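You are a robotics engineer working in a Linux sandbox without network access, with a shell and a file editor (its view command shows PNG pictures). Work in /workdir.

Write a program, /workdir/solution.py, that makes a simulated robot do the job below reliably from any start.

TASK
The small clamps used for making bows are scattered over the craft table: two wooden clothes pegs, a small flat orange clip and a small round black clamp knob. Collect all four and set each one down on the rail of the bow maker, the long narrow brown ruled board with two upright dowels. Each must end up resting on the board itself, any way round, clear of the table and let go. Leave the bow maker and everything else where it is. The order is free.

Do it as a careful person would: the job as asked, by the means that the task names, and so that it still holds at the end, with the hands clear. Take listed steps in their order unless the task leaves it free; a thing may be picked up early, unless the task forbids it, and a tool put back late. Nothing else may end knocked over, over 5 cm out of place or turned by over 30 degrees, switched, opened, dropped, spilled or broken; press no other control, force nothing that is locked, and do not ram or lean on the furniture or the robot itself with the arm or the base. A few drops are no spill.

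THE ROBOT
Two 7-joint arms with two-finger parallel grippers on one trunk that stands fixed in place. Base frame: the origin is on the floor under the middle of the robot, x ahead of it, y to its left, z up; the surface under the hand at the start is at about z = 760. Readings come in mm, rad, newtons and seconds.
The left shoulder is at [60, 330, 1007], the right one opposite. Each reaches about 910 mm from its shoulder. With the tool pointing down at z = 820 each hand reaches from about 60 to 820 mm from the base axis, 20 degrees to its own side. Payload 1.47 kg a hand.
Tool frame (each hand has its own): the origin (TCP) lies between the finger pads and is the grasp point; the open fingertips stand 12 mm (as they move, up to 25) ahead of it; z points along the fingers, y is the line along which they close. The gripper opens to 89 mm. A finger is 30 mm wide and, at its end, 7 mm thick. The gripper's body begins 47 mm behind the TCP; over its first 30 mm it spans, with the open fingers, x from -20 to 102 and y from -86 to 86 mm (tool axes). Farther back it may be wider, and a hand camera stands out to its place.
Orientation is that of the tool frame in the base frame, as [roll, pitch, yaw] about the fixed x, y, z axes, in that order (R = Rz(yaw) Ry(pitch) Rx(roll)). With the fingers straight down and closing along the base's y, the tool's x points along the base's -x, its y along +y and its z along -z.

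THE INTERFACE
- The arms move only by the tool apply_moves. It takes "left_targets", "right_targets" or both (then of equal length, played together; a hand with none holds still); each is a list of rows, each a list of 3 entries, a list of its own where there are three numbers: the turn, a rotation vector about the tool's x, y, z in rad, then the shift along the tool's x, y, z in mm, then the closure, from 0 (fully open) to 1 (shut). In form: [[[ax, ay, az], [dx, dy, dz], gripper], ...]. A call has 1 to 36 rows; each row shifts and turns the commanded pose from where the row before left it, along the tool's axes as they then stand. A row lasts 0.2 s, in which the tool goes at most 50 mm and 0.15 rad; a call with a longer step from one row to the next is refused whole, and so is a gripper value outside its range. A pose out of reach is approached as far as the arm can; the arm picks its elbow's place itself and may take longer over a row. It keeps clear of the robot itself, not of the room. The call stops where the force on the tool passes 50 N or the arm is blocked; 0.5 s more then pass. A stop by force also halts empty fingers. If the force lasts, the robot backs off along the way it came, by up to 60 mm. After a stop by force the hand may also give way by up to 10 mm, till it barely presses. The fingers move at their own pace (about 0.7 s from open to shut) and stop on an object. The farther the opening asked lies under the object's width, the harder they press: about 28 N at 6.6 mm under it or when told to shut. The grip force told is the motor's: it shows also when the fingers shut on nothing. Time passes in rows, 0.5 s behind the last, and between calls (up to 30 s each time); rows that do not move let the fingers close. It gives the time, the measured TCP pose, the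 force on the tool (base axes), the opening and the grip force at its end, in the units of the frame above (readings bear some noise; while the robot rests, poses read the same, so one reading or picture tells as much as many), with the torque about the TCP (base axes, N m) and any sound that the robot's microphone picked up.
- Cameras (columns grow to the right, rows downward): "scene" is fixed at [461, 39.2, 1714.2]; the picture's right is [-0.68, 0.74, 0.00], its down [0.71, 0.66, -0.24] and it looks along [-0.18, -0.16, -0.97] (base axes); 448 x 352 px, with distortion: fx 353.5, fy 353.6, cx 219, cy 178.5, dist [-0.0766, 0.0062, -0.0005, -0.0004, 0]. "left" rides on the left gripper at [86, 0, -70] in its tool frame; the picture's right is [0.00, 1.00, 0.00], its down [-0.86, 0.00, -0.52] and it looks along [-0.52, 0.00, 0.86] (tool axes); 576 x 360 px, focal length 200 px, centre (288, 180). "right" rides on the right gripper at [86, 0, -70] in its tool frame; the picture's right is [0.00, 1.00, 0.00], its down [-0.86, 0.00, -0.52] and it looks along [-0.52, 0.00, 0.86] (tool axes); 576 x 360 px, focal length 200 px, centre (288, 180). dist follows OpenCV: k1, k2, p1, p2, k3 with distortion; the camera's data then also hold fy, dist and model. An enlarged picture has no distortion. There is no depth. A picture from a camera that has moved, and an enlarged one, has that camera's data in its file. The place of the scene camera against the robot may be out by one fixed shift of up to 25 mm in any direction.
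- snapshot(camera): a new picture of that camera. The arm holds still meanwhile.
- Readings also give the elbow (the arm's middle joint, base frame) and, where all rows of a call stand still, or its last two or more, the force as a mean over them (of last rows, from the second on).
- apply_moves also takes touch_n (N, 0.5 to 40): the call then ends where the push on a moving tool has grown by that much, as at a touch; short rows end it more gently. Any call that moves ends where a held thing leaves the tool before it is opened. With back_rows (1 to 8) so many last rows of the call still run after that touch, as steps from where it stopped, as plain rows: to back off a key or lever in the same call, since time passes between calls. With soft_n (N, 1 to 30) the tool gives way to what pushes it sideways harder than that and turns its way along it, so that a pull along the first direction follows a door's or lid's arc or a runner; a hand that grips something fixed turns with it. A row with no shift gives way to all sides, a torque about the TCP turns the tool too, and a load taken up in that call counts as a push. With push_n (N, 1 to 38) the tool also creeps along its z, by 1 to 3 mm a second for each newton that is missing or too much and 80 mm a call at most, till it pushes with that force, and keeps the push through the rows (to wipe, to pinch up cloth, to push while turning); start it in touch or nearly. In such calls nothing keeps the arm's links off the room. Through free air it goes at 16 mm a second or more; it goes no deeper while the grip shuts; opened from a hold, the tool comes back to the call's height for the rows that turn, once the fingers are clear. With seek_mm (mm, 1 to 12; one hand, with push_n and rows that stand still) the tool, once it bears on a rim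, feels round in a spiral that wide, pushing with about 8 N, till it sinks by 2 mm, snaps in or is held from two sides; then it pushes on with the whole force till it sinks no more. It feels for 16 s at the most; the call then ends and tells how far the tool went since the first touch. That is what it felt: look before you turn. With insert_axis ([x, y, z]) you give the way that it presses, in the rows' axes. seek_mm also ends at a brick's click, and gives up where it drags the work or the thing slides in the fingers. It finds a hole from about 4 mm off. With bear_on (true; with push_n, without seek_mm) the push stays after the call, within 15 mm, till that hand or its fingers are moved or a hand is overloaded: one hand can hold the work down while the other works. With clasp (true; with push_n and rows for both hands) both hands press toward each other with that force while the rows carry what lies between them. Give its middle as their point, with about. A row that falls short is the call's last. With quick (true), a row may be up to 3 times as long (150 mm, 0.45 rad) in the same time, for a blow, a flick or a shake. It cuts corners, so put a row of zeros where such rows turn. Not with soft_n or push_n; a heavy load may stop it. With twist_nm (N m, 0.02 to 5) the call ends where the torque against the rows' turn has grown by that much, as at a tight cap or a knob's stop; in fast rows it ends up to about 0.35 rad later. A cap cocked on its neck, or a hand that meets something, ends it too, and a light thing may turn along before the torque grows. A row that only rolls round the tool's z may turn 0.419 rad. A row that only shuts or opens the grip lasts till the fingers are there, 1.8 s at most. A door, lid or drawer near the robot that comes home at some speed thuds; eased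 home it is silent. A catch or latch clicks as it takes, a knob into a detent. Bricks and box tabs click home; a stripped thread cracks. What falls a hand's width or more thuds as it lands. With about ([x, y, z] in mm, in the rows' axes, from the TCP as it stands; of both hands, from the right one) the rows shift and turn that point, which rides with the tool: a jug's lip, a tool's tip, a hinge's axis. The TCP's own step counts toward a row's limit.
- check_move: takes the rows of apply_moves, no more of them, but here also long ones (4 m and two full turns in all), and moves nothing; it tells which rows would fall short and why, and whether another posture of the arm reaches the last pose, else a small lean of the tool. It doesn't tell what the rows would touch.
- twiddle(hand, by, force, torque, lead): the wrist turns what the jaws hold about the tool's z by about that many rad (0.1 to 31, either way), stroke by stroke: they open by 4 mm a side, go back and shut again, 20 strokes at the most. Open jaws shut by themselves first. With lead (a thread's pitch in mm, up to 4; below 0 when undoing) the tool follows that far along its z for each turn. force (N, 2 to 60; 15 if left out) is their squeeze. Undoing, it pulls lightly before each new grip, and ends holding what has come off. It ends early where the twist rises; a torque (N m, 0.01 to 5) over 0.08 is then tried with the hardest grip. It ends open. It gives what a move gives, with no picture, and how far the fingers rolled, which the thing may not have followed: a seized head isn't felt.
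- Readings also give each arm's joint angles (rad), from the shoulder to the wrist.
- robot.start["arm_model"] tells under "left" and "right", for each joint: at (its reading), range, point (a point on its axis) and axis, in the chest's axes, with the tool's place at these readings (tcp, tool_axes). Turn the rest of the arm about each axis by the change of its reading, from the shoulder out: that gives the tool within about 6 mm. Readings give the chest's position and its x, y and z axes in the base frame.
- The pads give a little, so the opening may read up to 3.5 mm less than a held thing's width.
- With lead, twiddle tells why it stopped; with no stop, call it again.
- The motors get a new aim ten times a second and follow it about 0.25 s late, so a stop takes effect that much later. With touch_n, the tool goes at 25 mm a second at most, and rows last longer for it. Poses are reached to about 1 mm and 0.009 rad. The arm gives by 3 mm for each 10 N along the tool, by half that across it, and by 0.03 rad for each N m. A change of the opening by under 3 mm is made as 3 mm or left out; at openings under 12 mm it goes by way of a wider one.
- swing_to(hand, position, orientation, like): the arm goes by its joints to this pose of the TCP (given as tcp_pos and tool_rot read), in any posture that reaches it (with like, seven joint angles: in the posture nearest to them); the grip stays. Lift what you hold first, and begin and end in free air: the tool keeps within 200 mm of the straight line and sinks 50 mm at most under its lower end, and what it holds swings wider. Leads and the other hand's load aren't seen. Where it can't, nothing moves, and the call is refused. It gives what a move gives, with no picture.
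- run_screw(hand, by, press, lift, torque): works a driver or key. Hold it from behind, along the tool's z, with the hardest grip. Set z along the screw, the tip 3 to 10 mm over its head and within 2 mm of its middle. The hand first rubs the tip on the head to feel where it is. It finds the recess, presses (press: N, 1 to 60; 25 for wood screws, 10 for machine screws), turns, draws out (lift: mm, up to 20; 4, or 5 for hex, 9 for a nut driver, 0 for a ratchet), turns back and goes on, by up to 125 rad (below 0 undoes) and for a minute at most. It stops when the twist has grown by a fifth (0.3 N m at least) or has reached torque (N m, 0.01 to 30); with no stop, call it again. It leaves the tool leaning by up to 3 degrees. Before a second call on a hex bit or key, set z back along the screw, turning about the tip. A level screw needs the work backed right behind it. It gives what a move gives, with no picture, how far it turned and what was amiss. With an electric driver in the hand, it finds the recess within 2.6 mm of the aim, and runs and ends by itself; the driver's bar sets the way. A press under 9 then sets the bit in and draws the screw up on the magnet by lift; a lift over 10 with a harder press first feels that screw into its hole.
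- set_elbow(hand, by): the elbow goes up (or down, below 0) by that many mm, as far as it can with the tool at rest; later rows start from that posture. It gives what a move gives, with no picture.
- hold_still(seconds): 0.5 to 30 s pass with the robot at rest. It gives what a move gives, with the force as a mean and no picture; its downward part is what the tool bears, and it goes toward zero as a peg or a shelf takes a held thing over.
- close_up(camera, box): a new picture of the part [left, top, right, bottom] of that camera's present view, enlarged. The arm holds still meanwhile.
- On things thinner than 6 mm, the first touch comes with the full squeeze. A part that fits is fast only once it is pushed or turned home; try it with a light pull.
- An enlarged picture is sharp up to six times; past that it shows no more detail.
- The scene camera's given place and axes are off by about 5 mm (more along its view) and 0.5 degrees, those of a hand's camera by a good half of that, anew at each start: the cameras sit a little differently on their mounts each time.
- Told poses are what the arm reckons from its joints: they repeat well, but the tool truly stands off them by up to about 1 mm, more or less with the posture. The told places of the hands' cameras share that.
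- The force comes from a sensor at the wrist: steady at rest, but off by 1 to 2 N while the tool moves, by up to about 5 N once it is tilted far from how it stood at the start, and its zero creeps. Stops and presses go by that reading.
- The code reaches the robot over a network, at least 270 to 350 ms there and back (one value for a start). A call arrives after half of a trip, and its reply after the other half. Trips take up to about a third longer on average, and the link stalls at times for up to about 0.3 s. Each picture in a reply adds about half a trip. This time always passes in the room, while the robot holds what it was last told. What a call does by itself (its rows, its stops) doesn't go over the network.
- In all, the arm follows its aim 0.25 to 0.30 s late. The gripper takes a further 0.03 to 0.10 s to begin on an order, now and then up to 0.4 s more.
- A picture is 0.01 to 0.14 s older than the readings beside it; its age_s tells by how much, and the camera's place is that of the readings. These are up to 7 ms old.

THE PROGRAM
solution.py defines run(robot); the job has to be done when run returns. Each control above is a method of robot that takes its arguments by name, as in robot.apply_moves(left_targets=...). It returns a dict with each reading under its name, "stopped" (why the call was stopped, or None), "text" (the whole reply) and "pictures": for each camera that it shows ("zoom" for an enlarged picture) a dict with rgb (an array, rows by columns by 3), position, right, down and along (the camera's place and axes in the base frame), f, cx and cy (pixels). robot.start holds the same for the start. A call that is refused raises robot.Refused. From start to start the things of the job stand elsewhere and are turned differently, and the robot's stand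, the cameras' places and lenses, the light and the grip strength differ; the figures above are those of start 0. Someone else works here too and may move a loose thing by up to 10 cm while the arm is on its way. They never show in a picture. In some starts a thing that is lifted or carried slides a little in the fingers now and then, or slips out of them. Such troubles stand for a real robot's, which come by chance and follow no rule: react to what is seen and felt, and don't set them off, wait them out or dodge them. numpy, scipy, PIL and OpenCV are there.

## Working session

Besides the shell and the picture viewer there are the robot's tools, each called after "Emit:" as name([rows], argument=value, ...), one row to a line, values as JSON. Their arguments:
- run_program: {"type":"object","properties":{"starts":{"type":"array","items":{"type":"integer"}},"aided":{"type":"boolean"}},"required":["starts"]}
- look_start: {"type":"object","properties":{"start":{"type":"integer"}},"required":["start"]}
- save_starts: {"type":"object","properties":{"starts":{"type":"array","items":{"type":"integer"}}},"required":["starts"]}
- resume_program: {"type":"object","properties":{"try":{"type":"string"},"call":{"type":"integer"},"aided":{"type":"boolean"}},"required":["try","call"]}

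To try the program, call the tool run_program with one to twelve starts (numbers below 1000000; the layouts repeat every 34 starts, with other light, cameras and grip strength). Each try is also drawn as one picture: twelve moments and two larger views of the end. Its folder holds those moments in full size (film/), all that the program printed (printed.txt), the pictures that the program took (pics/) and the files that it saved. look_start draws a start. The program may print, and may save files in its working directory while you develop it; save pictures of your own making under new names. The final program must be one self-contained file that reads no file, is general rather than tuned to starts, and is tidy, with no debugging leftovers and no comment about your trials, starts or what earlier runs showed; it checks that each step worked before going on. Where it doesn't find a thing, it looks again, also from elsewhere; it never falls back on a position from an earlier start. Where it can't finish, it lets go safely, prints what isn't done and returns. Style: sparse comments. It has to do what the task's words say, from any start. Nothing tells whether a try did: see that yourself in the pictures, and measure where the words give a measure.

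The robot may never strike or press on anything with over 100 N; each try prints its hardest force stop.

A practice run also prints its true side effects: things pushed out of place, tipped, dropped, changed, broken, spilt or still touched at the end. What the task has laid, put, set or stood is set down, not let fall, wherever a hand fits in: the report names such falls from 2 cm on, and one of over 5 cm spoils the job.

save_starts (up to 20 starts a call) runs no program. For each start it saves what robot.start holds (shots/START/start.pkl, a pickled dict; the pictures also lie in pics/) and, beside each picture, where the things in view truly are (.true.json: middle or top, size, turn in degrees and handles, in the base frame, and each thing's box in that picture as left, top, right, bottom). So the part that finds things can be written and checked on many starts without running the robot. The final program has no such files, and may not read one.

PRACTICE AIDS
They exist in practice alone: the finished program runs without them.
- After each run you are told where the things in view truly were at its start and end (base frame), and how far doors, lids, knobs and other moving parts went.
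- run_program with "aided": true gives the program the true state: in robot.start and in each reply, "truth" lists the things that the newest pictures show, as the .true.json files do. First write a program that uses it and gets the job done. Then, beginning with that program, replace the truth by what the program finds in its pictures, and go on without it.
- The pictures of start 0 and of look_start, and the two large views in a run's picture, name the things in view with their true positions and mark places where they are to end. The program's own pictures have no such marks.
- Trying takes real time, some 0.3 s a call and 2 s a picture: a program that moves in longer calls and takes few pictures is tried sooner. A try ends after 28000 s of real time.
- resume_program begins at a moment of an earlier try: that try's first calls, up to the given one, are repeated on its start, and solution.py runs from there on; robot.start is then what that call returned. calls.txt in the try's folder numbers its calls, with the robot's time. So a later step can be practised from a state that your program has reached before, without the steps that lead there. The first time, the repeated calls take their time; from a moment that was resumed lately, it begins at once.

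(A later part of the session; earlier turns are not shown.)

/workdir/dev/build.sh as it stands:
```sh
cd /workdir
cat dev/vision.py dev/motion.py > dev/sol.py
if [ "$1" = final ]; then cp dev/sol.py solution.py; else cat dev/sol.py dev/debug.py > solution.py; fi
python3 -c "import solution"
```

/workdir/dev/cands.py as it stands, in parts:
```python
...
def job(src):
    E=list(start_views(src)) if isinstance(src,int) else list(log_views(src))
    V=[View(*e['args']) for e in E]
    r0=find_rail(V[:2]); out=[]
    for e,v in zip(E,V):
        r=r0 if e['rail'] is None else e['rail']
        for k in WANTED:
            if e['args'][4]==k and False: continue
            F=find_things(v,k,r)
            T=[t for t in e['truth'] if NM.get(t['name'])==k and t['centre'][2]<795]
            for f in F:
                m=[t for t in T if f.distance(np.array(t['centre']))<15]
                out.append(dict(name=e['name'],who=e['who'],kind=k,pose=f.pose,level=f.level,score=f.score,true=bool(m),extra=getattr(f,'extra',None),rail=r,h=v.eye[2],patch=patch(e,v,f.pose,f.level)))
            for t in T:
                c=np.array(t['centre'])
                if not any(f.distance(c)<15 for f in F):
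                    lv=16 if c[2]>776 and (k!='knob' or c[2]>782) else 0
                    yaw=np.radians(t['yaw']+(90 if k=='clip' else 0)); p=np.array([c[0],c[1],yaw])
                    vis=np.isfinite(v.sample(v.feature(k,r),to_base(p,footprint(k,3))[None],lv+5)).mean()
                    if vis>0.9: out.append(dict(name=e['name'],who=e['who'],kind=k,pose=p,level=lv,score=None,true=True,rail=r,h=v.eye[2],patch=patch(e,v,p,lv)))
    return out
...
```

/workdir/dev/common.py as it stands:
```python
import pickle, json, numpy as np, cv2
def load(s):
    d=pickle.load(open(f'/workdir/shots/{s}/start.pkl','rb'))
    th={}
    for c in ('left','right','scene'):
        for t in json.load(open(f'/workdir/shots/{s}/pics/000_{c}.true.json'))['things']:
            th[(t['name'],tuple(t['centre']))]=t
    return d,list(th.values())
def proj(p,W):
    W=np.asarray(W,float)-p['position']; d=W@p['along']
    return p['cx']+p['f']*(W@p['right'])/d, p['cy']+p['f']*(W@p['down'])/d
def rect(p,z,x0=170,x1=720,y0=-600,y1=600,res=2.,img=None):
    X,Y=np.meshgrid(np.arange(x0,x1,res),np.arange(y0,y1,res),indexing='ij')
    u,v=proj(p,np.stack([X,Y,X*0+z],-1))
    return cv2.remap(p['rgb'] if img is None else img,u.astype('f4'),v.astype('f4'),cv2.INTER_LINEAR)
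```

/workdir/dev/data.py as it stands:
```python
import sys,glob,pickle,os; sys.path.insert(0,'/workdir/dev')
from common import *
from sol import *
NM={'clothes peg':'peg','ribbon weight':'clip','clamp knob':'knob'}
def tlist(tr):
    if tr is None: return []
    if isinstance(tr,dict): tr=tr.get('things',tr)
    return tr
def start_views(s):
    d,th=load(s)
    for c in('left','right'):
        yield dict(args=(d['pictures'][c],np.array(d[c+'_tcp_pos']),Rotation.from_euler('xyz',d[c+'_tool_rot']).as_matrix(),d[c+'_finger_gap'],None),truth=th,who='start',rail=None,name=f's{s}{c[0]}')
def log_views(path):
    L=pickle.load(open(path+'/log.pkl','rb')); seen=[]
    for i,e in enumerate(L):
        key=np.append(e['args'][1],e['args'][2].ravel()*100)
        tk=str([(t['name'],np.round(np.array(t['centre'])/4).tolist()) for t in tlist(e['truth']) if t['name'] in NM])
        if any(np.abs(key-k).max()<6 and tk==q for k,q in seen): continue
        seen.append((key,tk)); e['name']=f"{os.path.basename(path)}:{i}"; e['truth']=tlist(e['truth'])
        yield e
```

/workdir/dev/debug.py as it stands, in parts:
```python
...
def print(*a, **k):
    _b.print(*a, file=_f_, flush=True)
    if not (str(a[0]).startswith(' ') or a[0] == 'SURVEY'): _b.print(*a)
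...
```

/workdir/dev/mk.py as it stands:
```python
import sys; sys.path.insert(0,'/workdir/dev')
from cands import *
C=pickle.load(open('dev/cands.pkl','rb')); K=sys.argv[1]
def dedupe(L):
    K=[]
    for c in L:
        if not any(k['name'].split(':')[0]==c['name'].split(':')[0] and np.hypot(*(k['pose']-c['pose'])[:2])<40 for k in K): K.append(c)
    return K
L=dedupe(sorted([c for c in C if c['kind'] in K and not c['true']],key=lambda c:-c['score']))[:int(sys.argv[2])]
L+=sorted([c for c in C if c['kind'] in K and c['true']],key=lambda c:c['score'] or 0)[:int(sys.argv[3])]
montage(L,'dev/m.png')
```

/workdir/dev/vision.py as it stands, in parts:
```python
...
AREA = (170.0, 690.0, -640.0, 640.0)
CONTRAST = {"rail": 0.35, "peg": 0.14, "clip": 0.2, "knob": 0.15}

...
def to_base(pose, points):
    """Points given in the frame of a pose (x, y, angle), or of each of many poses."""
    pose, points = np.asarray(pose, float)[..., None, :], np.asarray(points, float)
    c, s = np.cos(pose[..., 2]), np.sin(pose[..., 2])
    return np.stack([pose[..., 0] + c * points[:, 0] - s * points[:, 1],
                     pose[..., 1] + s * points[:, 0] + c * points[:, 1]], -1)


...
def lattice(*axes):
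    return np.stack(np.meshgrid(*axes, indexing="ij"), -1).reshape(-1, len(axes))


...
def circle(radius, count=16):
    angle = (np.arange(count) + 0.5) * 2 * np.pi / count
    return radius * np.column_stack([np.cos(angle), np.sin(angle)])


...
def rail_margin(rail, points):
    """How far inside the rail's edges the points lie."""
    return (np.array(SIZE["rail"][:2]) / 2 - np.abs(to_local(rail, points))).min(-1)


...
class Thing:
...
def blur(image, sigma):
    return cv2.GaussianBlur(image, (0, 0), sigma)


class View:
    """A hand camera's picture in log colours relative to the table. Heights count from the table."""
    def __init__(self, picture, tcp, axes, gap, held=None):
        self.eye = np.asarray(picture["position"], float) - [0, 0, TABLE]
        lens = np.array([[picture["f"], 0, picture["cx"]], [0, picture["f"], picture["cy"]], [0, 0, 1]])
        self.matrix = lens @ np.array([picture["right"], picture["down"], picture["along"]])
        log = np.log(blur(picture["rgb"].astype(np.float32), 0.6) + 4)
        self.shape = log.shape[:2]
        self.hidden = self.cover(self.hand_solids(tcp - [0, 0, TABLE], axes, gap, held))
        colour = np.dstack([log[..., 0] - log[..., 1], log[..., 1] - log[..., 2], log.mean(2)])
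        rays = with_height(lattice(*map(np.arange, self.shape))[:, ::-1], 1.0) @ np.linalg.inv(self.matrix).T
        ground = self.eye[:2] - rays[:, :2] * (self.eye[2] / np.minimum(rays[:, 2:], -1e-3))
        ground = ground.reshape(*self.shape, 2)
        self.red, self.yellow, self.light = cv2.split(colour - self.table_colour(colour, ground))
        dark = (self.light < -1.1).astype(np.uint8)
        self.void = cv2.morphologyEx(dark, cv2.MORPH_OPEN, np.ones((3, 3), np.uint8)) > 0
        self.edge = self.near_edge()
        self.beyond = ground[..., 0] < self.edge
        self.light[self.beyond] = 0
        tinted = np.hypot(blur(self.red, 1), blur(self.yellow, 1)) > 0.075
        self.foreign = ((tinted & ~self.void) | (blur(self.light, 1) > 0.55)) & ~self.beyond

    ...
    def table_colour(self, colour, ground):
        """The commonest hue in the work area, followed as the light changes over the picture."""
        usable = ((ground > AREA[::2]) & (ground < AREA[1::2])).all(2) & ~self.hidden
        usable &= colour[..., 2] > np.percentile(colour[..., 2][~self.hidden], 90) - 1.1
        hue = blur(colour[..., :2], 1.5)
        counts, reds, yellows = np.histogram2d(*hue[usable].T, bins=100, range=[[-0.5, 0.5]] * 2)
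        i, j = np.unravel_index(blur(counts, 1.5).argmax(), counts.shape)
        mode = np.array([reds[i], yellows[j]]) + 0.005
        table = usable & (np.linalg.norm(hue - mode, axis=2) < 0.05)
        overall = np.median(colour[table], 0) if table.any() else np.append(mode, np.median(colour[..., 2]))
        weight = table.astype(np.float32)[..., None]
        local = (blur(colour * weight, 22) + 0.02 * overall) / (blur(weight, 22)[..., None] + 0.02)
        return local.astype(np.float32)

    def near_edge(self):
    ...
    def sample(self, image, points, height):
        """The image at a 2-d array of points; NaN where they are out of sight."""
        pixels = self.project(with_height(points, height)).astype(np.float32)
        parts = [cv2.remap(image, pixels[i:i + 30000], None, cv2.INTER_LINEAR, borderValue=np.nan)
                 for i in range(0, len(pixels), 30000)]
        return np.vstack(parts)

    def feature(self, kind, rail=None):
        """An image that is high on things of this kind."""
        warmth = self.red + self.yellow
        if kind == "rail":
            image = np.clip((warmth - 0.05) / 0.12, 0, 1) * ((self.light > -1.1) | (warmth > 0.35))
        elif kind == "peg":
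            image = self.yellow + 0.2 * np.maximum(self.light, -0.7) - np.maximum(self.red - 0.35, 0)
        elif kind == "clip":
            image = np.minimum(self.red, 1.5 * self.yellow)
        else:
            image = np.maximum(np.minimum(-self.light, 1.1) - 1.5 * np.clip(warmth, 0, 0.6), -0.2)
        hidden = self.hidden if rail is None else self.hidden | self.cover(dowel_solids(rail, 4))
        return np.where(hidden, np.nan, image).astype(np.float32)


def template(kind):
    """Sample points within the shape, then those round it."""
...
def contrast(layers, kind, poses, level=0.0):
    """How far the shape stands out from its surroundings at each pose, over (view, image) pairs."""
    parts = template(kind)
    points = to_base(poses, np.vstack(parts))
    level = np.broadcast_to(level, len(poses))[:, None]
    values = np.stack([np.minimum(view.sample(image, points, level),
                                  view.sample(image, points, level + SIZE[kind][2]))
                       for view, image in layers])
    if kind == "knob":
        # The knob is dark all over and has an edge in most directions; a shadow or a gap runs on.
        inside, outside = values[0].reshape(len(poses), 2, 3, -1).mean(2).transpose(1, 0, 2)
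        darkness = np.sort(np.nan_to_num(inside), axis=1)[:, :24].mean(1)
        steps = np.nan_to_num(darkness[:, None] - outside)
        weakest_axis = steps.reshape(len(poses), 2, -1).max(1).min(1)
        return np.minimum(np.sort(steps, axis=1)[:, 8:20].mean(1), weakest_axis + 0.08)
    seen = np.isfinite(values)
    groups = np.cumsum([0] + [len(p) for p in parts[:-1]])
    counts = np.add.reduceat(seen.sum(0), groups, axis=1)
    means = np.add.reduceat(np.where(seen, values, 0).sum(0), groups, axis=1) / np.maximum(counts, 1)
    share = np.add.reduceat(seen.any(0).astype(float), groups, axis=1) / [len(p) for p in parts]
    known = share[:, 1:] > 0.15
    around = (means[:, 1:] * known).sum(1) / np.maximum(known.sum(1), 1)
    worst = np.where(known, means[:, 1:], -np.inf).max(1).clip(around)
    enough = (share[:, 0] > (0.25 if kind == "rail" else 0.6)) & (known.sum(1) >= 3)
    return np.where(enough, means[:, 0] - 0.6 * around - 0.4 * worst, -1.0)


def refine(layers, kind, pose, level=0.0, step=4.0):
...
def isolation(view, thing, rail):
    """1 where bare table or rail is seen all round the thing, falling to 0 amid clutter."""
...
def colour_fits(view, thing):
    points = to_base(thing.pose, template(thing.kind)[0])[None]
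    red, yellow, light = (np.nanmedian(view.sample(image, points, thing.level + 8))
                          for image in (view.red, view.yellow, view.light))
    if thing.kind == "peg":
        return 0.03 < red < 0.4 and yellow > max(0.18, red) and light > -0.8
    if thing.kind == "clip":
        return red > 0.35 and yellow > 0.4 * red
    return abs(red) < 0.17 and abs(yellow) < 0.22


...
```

View /workdir/dev/m1.png

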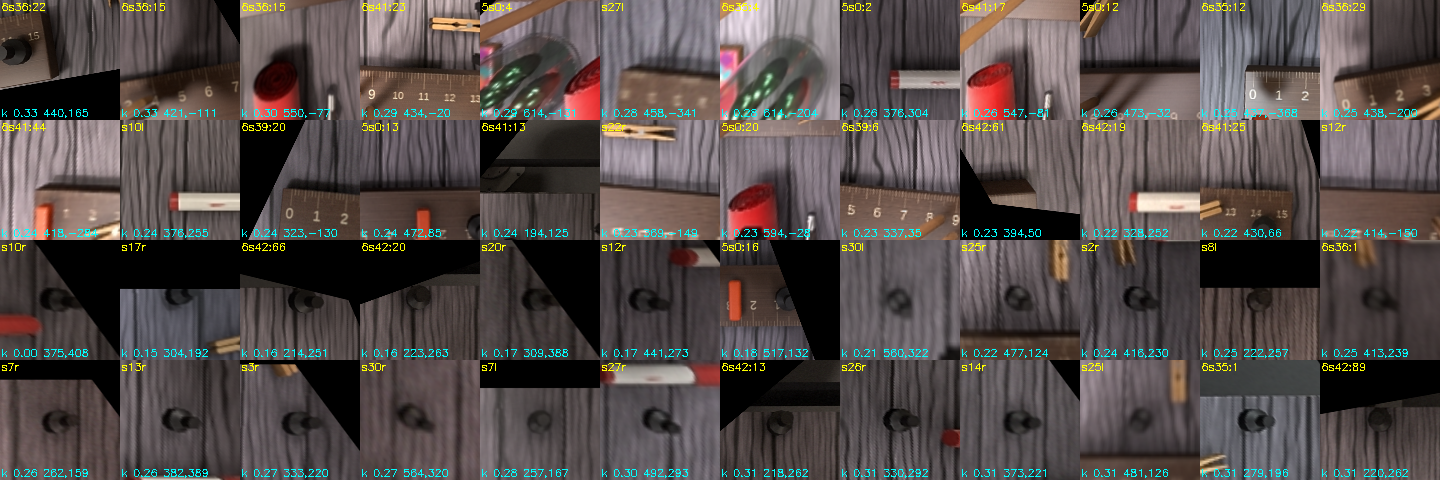

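View /workdir/dev/m.png

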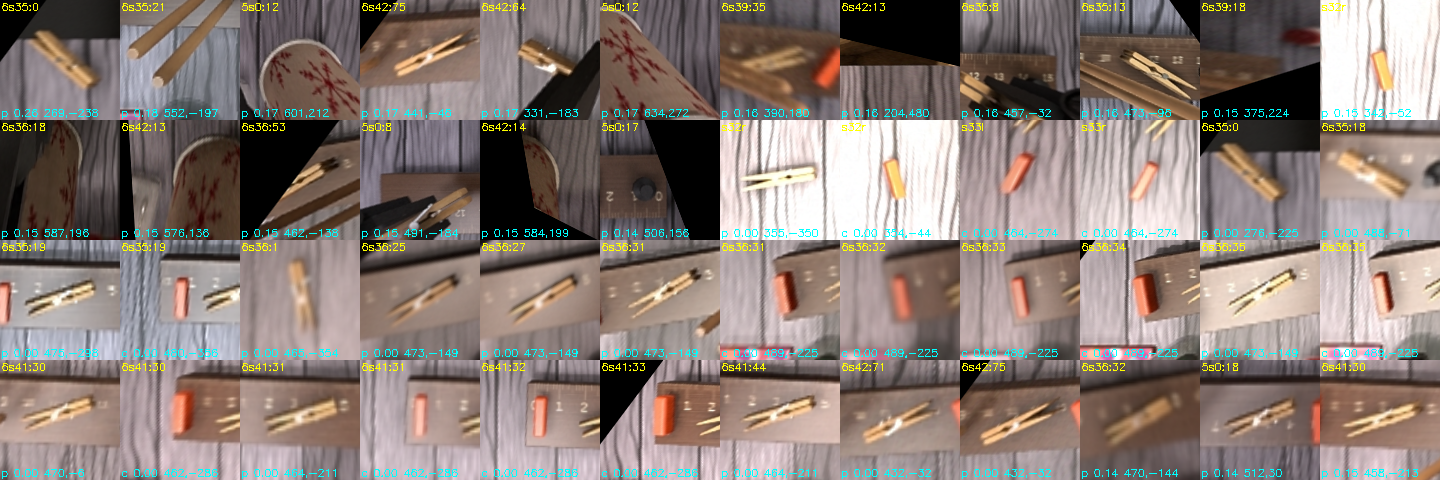

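```bash
cd /workdir && cat > dev/why.py <<'E'
import sys; sys.path.insert(0,'/workdir/dev')
from cands import *
C=pickle.load(open('dev/cands.pkl','rb')); cache={}
def get(name):
    if name[0]=='s': return [e for e in start_views(int(name[1:-1])) if e['name']==name][0]
    p,i=name.split(':')
    if p not in cache: cache.clear(); cache[p]=pickle.load(open(f'runs/{p}/log.pkl','rb'))
    return cache[p][int(i)]
if __name__=='__main__':
  for c in C:
    if c['score'] is None and c['kind'] in sys.argv[1]:
        v=View(*get(c['name'])['args']); k=c['kind']
        pose,sc=refine([(v,v.feature(k,c['rail']))],k,c['pose'],c['level'],step=2)
        t=Thing(k,pose,c['level'],sc); pts=to_base(pose,template(k)[0])[None]; out=to_base(pose,np.vstack(template(k)[1:]))[None]
        col=lambda P:[round(float(np.nanmedian(v.sample(im,P,t.level+8))),2) for im in (v.red,v.yellow,v.light)]
        print(c['name'][-12:],k,'L',c['level'],'h',round(v.eye[2]),'sc',round(sc,2),'iso',round(isolation(v,t,c['rail']),1),col(pts),col(out),'m',round(rail_margin(c['rail'],pose[None])[0]))
E
python3 dev/why.py peg,clip
```

```text
s32r peg L 0 h 358 sc 0.12 iso 1.0 [-0.0, 0.1, -0.01] [0.05, 0.01, -0.15] m -204
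s32r clip L 0 h 358 sc 0.14 iso 1.0 [0.17, 0.45, -0.27] [0.04, 0.01, -0.06] m -111
s33l clip L 0 h 405 sc 0.2 iso 1.0 [0.29, 0.2, 0.04] [0.08, 0.02, -0.13] m -116
s33r clip L 0 h 346 sc 0.14 iso 1.0 [0.19, 0.15, -0.06] [0.02, 0.01, -0.04] m -105
06_start35:0 peg L 0 h 415 sc 0.25 iso 1.0 [0.17, 0.4, 0.15] [0.08, 0.13, 0.0] m -174
6_start35:18 peg L 16 h 415 sc 0.13 iso 1.0 [0.14, 0.28, 0.15] [0.1, 0.15, -0.02] m 31
6_start35:19 peg L 16 h 414 sc 0.12 iso 1.0 [0.11, 0.22, 0.14] [0.05, 0.1, 0.03] m 32
6_start35:19 clip L 16 h 414 sc 0.18 iso 1.0 [0.32, 0.17, 0.1] [0.08, 0.08, 0.09] m 26
06_start36:1 peg L 0 h 414 sc 0.14 iso 1.0 [0.08, 0.17, 0.08] [0.02, 0.04, 0.02] m -113
6_start36:25 peg L 16 h 248 sc 0.11 iso 1.0 [0.11, 0.18, 0.19] [0.05, 0.08, 0.09] m 27
6_start36:27 peg L 16 h 249 sc 0.12 iso 1.0 [0.1, 0.19, 0.24] [0.03, 0.06, 0.16] m 29
6_start36:31 peg L 16 h 414 sc 0.13 iso 1.0 [0.1, 0.21, 0.18] [0.08, 0.12, -0.05] m 30
6_start36:31 clip L 16 h 414 sc 0.14 iso 1.0 [0.38, 0.23, -0.19] [0.17, 0.11, -0.16] m 15
6_start36:32 clip L 16 h 414 sc 0.16 iso 1.0 [0.44, 0.21, -0.02] [0.17, 0.11, -0.14] m 13
6_start36:33 clip L 16 h 260 sc 0.17 iso 1.0 [0.25, 0.14, 0.06] [0.05, 0.07, -0.02] m 12
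6_start36:34 clip L 16 h 260 sc 0.2 iso 1.0 [0.54, 0.34, -0.37] [0.17, 0.14, -0.26] m 17
6_start36:35 peg L 16 h 346 sc 0.09 iso 1.0 [0.02, 0.17, 0.22] [0.02, 0.06, 0.21] m 30
6_start36:35 clip L 16 h 346 sc 0.1 iso 1.0 [0.15, 0.14, 0.04] [0.05, 0.06, 0.05] m 15
6_start41:30 peg L 16 h 414 sc 0.14 iso 1.0 [0.08, 0.22, 0.21] [0.05, 0.08, 0.1] m 28
6_start41:30 clip L 16 h 414 sc 0.15 iso 1.0 [0.45, 0.29, -0.15] [0.26, 0.19, -0.36] m 16
6_start41:31 peg L 16 h 415 sc 0.14 iso 1.0 [0.1, 0.28, 0.12] [0.13, 0.19, -0.18] m 32
6_start41:31 clip L 16 h 415 sc 0.11 iso 1.0 [0.2, 0.13, 0.11] [0.08, 0.07, 0.0] m 14
6_start41:32 clip L 16 h 259 sc 0.21 iso 1.0 [0.31, 0.17, 0.04] [0.08, 0.08, -0.08] m 15
6_start41:33 clip L 16 h 260 sc 0.16 iso 1.0 [0.39, 0.33, 0.03] [0.23, 0.22, -0.41] m 17
6_start41:44 peg L 16 h 344 sc 0.13 iso 1.0 [0.08, 0.22, 0.1] [0.06, 0.09, -0.07] m 30
6_start42:71 peg L 16 h 415 sc 0.15 iso 1.0 [0.11, 0.24, 0.27] [0.04, 0.08, 0.08] m 31
6_start42:75 peg L 16 h 250 sc 0.16 iso 1.0 [0.14, 0.29, 0.28] [0.11, 0.14, -0.12] m 28
```

```bash
cd /workdir && python3 - <<'E'
s=open('dev/vision.py').read()
s=s.replace("image = np.maximum(np.minimum(-self.light, 1.1) - 1.5 * np.clip(warmth, 0, 0.6), -0.2)","image = np.maximum(np.minimum(-self.light, 1.1) - 1.5 * np.clip(warmth, 0, 0.6), 0)")
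s=s.replace('''        self.red, self.yellow, self.light = cv2.split(colour - self.table_colour(colour, ground))
''','''        local, overall = self.table_colour(colour, ground)
        self.red, self.yellow, self.light = cv2.split(colour - local)
        # Glare washes colours out, the more the brighter it is.
        self.glare = np.exp(1.5 * np.clip(blur(colour[..., 2], 1) - overall[2], 0, 0.5))
''')
s=s.replace("        return local.astype(np.float32)\n","        return local.astype(np.float32), overall\n")
s=s.replace("image = self.yellow + 0.2 * np.maximum(self.light, -0.7) - np.maximum(self.red - 0.35, 0)","image = self.glare * self.yellow + 0.15 * np.maximum(self.light, -0.7) - np.maximum(self.red - 0.35, 0)")
s=s.replace("image = np.minimum(self.red, 1.5 * self.yellow)","image = self.glare * np.minimum(self.red, 2 * self.yellow)")
s=s.replace("return np.where(enough, means[:, 0] - 0.6 * around - 0.4 * worst, -1.0)","return np.where(enough, means[:, 0] - (0.6 * around + 0.4 * worst if kind == \"rail\" else 0.35 * around + 0.65 * worst), -1.0)")
a=s.index('    red, yellow, light = (np.nanmedian'); b=s.index('    return abs(red) < 0.17')
s=s[:a]+'''    red, yellow, light, glare = (np.nanmedian(view.sample(image, points, thing.level + 8))
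                                 for image in (view.red, view.yellow, view.light, view.glare.astype(np.float32)))
    thing.extra = red, yellow, light, glare
    if thing.kind == "peg":
        return -0.02 < red < 0.4 and yellow > max(0.18 / glare, red) and light > -0.8
    if thing.kind == "clip":
        return red > max(0.28 / glare, 0.7 * yellow) and yellow > 0.35 * red
'''+s[b:]
s=s.replace('"peg": 0.14, "clip": 0.2, "knob": 0.15}','"peg": 0.1, "clip": 0.1, "knob": 0.12}')
open('dev/vision.py','w').write(s)
E
sh dev/build.sh; export OMP_NUM_THREADS=1 OPENBLAS_NUM_THREADS=1; time python3 dev/cands.py starts 005 006 2>&1 | tail -3; python3 dev/mk.py knob 12 12; cp dev/m.png dev/m1.png; python3 dev/mk.py peg 24 12; cp dev/m.png dev/m2.png;  python3 dev/mk.py clip 12 12; python3 -c "
import cv2,numpy as np
cv2.imwrite('dev/m.png',np.vstack([cv2.imread('dev/'+f+'.png') for f in('m1','m2','m')]))"
```

```text
peg true 324 [0.11 0.15 0.19 0.3  0.55] missed 4 false 49 [0.29 0.29 0.26 0.21 0.19 0.19 0.18 0.17]
clip true 169 [0.22 0.28 0.37 0.56 0.91] missed 2 false 6 [0.19 0.13 0.12 0.11 0.11 0.1 ]
knob true 150 [0.13 0.15 0.23 0.4  0.68] missed 0 false 607 [0.32 0.3  0.28 0.28 0.27 0.27 0.26 0.25]
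real	1m30.778s
user	2m55.430s
sys	0m1.731s
```

View /workdir/dev/m.png

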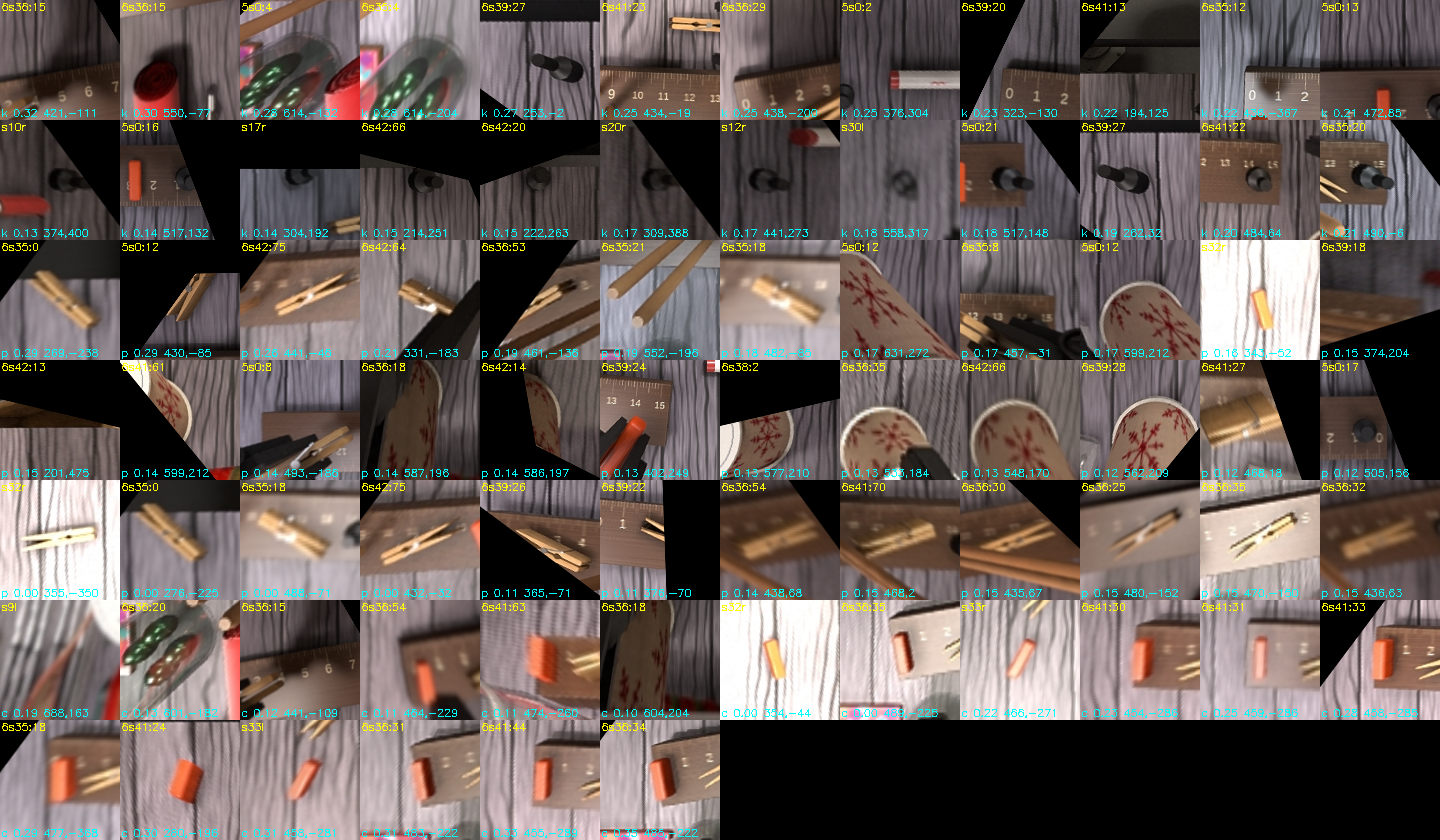

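```bash
cd /workdir && sed -i "s/h=v.eye\[2\],patch=patch(e,v,f.pose/h=v.eye[2],eye=v.eye,patch=patch(e,v,f.pose/" dev/cands.py && python3 - <<'E'
import pickle,numpy as np,cv2
C=[c for c in pickle.load(open('dev/cands.pkl','rb')) if c['kind']=='knob' and c['score'] and c['score']>0.17]
P=[]
for name,fx,fy in (('yellow vs score',lambda c:c['score'],lambda c:(c['extra'][1]+.25)*2),('red vs score',lambda c:c['score'],lambda c:(c['extra'][0]+.25)*2),('-light/1.5 vs score',lambda c:c['score'],lambda c:-c['extra'][2]/1.5)):
    im=np.full((330,420,3),255,np.uint8)
    for g in np.arange(0,1.01,.1):
        cv2.line(im,(int(10+400*g),10),(int(10+400*g),310),(225,)*3); cv2.line(im,(10,int(310-300*g)),(410,int(310-300*g)),(225,)*3)
    for c in sorted(C,key=lambda c:c['true']):
        cv2.circle(im,(int(10+400*fx(c)),int(310-300*fy(c))),2,((255,0,0) if c['who'] in('line_up','place') else (0,160,0)) if c['true'] else (0,0,255),-1)
    cv2.putText(im,name,(220,25),0,.5,(0,0,0)); P.append(im)
cv2.imwrite('dev/m.png',np.hstack(P))
E
```

```text
(no output)
```

View /workdir/dev/m.png

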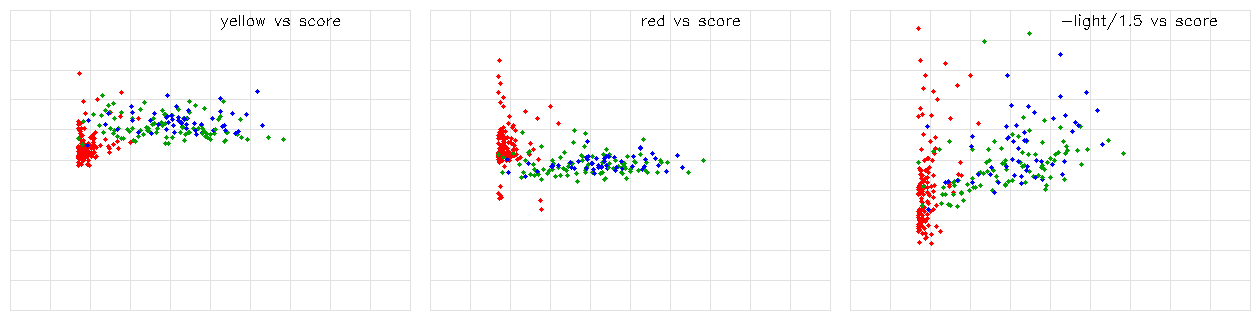

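```bash
cd /workdir && python3 - <<'E'
import pickle,numpy as np
C=[c for c in pickle.load(open('dev/cands.pkl','rb')) if c['kind']=='knob' and c['score']]
g=lambda c:c['extra'][1]-c['extra'][0]
T=[c for c in C if c['true']]; F=[c for c in C if not c['true']]
print('true',np.percentile([g(c) for c in T],[0,2,5,10,50,90,100]).round(3))
print('false',np.percentile([g(c) for c in F],[10,50,75,90,95,99]).round(3))
m=lambda c:c['score']*np.clip(g(c)/0.05,0.3,1)*(abs(c['extra'][0])<0.065)
print('true',np.percentile([m(c) for c in T],[0,2,5,10,25,50]).round(2))
for c in sorted(F,key=lambda c:-m(c))[:10]: print('F',c['name'],c['who'],np.round(c['pose'][:2]),round(m(c),2),np.round(c['extra'],2))
for c in sorted(T,key=m)[:14]: print('T',c['name'],c['who'],c['level'],round(c['h']),round(m(c),2),np.round(c['extra'],2))
E
```

```text
true [0.012 0.027 0.036 0.046 0.065 0.085 0.106]
false [-0.02   0.003  0.011  0.018  0.025  0.123]
true [0.06 0.09 0.16 0.23 0.29 0.4 ]
F 006_start41:23 line_up [434. -19.] 0.25 [ 0.03  0.08 -0.96  1.  ]
F 006_start41:13 line_up [194. 125.] 0.22 [ 0.    0.1  -1.05  1.  ]
F 006_start36:35 look_from [676.  66.] 0.19 [-0.01  0.05 -0.49  1.  ]
F 006_start39:32 place [ 571. -137.] 0.18 [-0.06  0.05 -0.59  1.  ]
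F 006_start36:7 look_from [ 558. -185.] 0.18 [-0.04  0.06 -0.68  1.  ]
F 006_start39:6 look_from [ 562. -134.] 0.18 [-0.06  0.05 -0.61  1.  ]
F 006_start39:37 look_from [ 562. -134.] 0.17 [-0.06  0.05 -0.62  1.  ]
F s10l start [ 606. -184.] 0.17 [-0.06  0.06 -0.58  1.  ]
F 006_start36:34 look_from [ 558. -186.] 0.17 [-0.04  0.06 -0.7   1.  ]
F 006_start41:20 place [ 565. -192.] 0.17 [-0.03  0.07 -0.75  1.  ]
T s17r start 0 353 0.06 [-0.    0.02 -0.69  1.  ]
T 005_start0:16 place 16 149 0.08 [ 0.05  0.08 -0.62  1.  ]
T s12r start 0 391 0.09 [ 0.01  0.04 -0.74  1.  ]
T 006_start39:27 line_up 0 140 0.09 [ 0.    0.02 -0.92  1.  ]
T s32r start 0 358 0.11 [ 0.05  0.06 -0.84  1.  ]
T s10r start 0 401 0.13 [ 0.    0.07 -1.08  1.  ]
T 006_start42:66 line_up 0 249 0.15 [ 0.01  0.06 -1.16  1.  ]
T 006_start42:20 line_up 0 140 0.15 [-0.    0.07 -0.81  1.  ]
T s20r start 0 415 0.17 [ 0.    0.08 -0.88  1.  ]
T s30l start 0 389 0.17 [-0.02  0.03 -0.52  1.  ]
T 005_start0:21 look_from 16 260 0.18 [ 0.    0.06 -0.62  1.  ]
T 006_start41:22 line_up 16 250 0.2 [-0.02  0.07 -0.5   1.  ]
T 006_start35:20 look_from 16 259 0.21 [ 0.01  0.08 -0.79  1.  ]
T s25r start 0 415 0.22 [-0.01  0.06 -0.8   1.  ]
```

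```bash
cd /workdir && python3 - <<'E'
import sys; sys.path.insert(0,'/workdir/dev')
from data import *
o=''
for s in range(34):
    d,th=load(s)
    ys=[t['centre'][1] for t in th if t['name'] in NM]
    tray=[t['centre'][1] for t in th if 'marker' in t['name']]
    e=list(start_views(s))[0]; v=View(*e['args'])
    yy=np.arange(400.,800,4); cells=lattice(np.arange(330.,470,10),yy).reshape(-1,len(yy),2)
    val=np.nanmedian(np.nan_to_num(v.sample((v.foreign|(v.light<-.7)).astype('f4'),cells,0),nan=-1),0)
    k=np.flatnonzero(np.convolve(val>0.5,np.ones(5),'valid')>=5)
    o+=f"{s}:{max(ys):.0f},{min(ys):.0f}/{yy[k[0]] if len(k) else 0:.0f} "
print(o)
E
python3 -c "
import cv2
a=cv2.imread('/workdir/runs/006_start42/film.png');print(a.shape)"; ls runs/006_start42/film
```

```text
0:245,-279/648 1:197,-225/604 2:232,-354/588 3:210,-324/704 4:362,-185/600 5:209,-235/648 6:416,-321/688 7:165,-247/0 8:262,-168/592 9:174,-91/704 10:408,-163/608 11:333,-173/592 12:262,-261/640 13:393,-316/700 14:226,-251/604 15:421,-127/652 16:409,-332/0 17:269,-113/700 18:372,-229/644 19:366,-392/648 20:398,-424/652 21:282,-279/648 22:339,-172/652 23:412,-435/0 24:317,-45/696 25:165,-298/644 26:294,-130/692 27:306,-460/592 28:32,-150/0 29:477,-141/696 30:323,-235/648 31:285,-222/652 32:129,-350/0 33:262,-274/656 
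(1000, 1280, 3)
00_0s.png
01_27s.png
02_54s.png
03_78s.png
04_104s.png
05_136s.png
06_167s.png
07_211s.png
08_267s.png
09_335s.png
10_420s.png
11_507s.png
```

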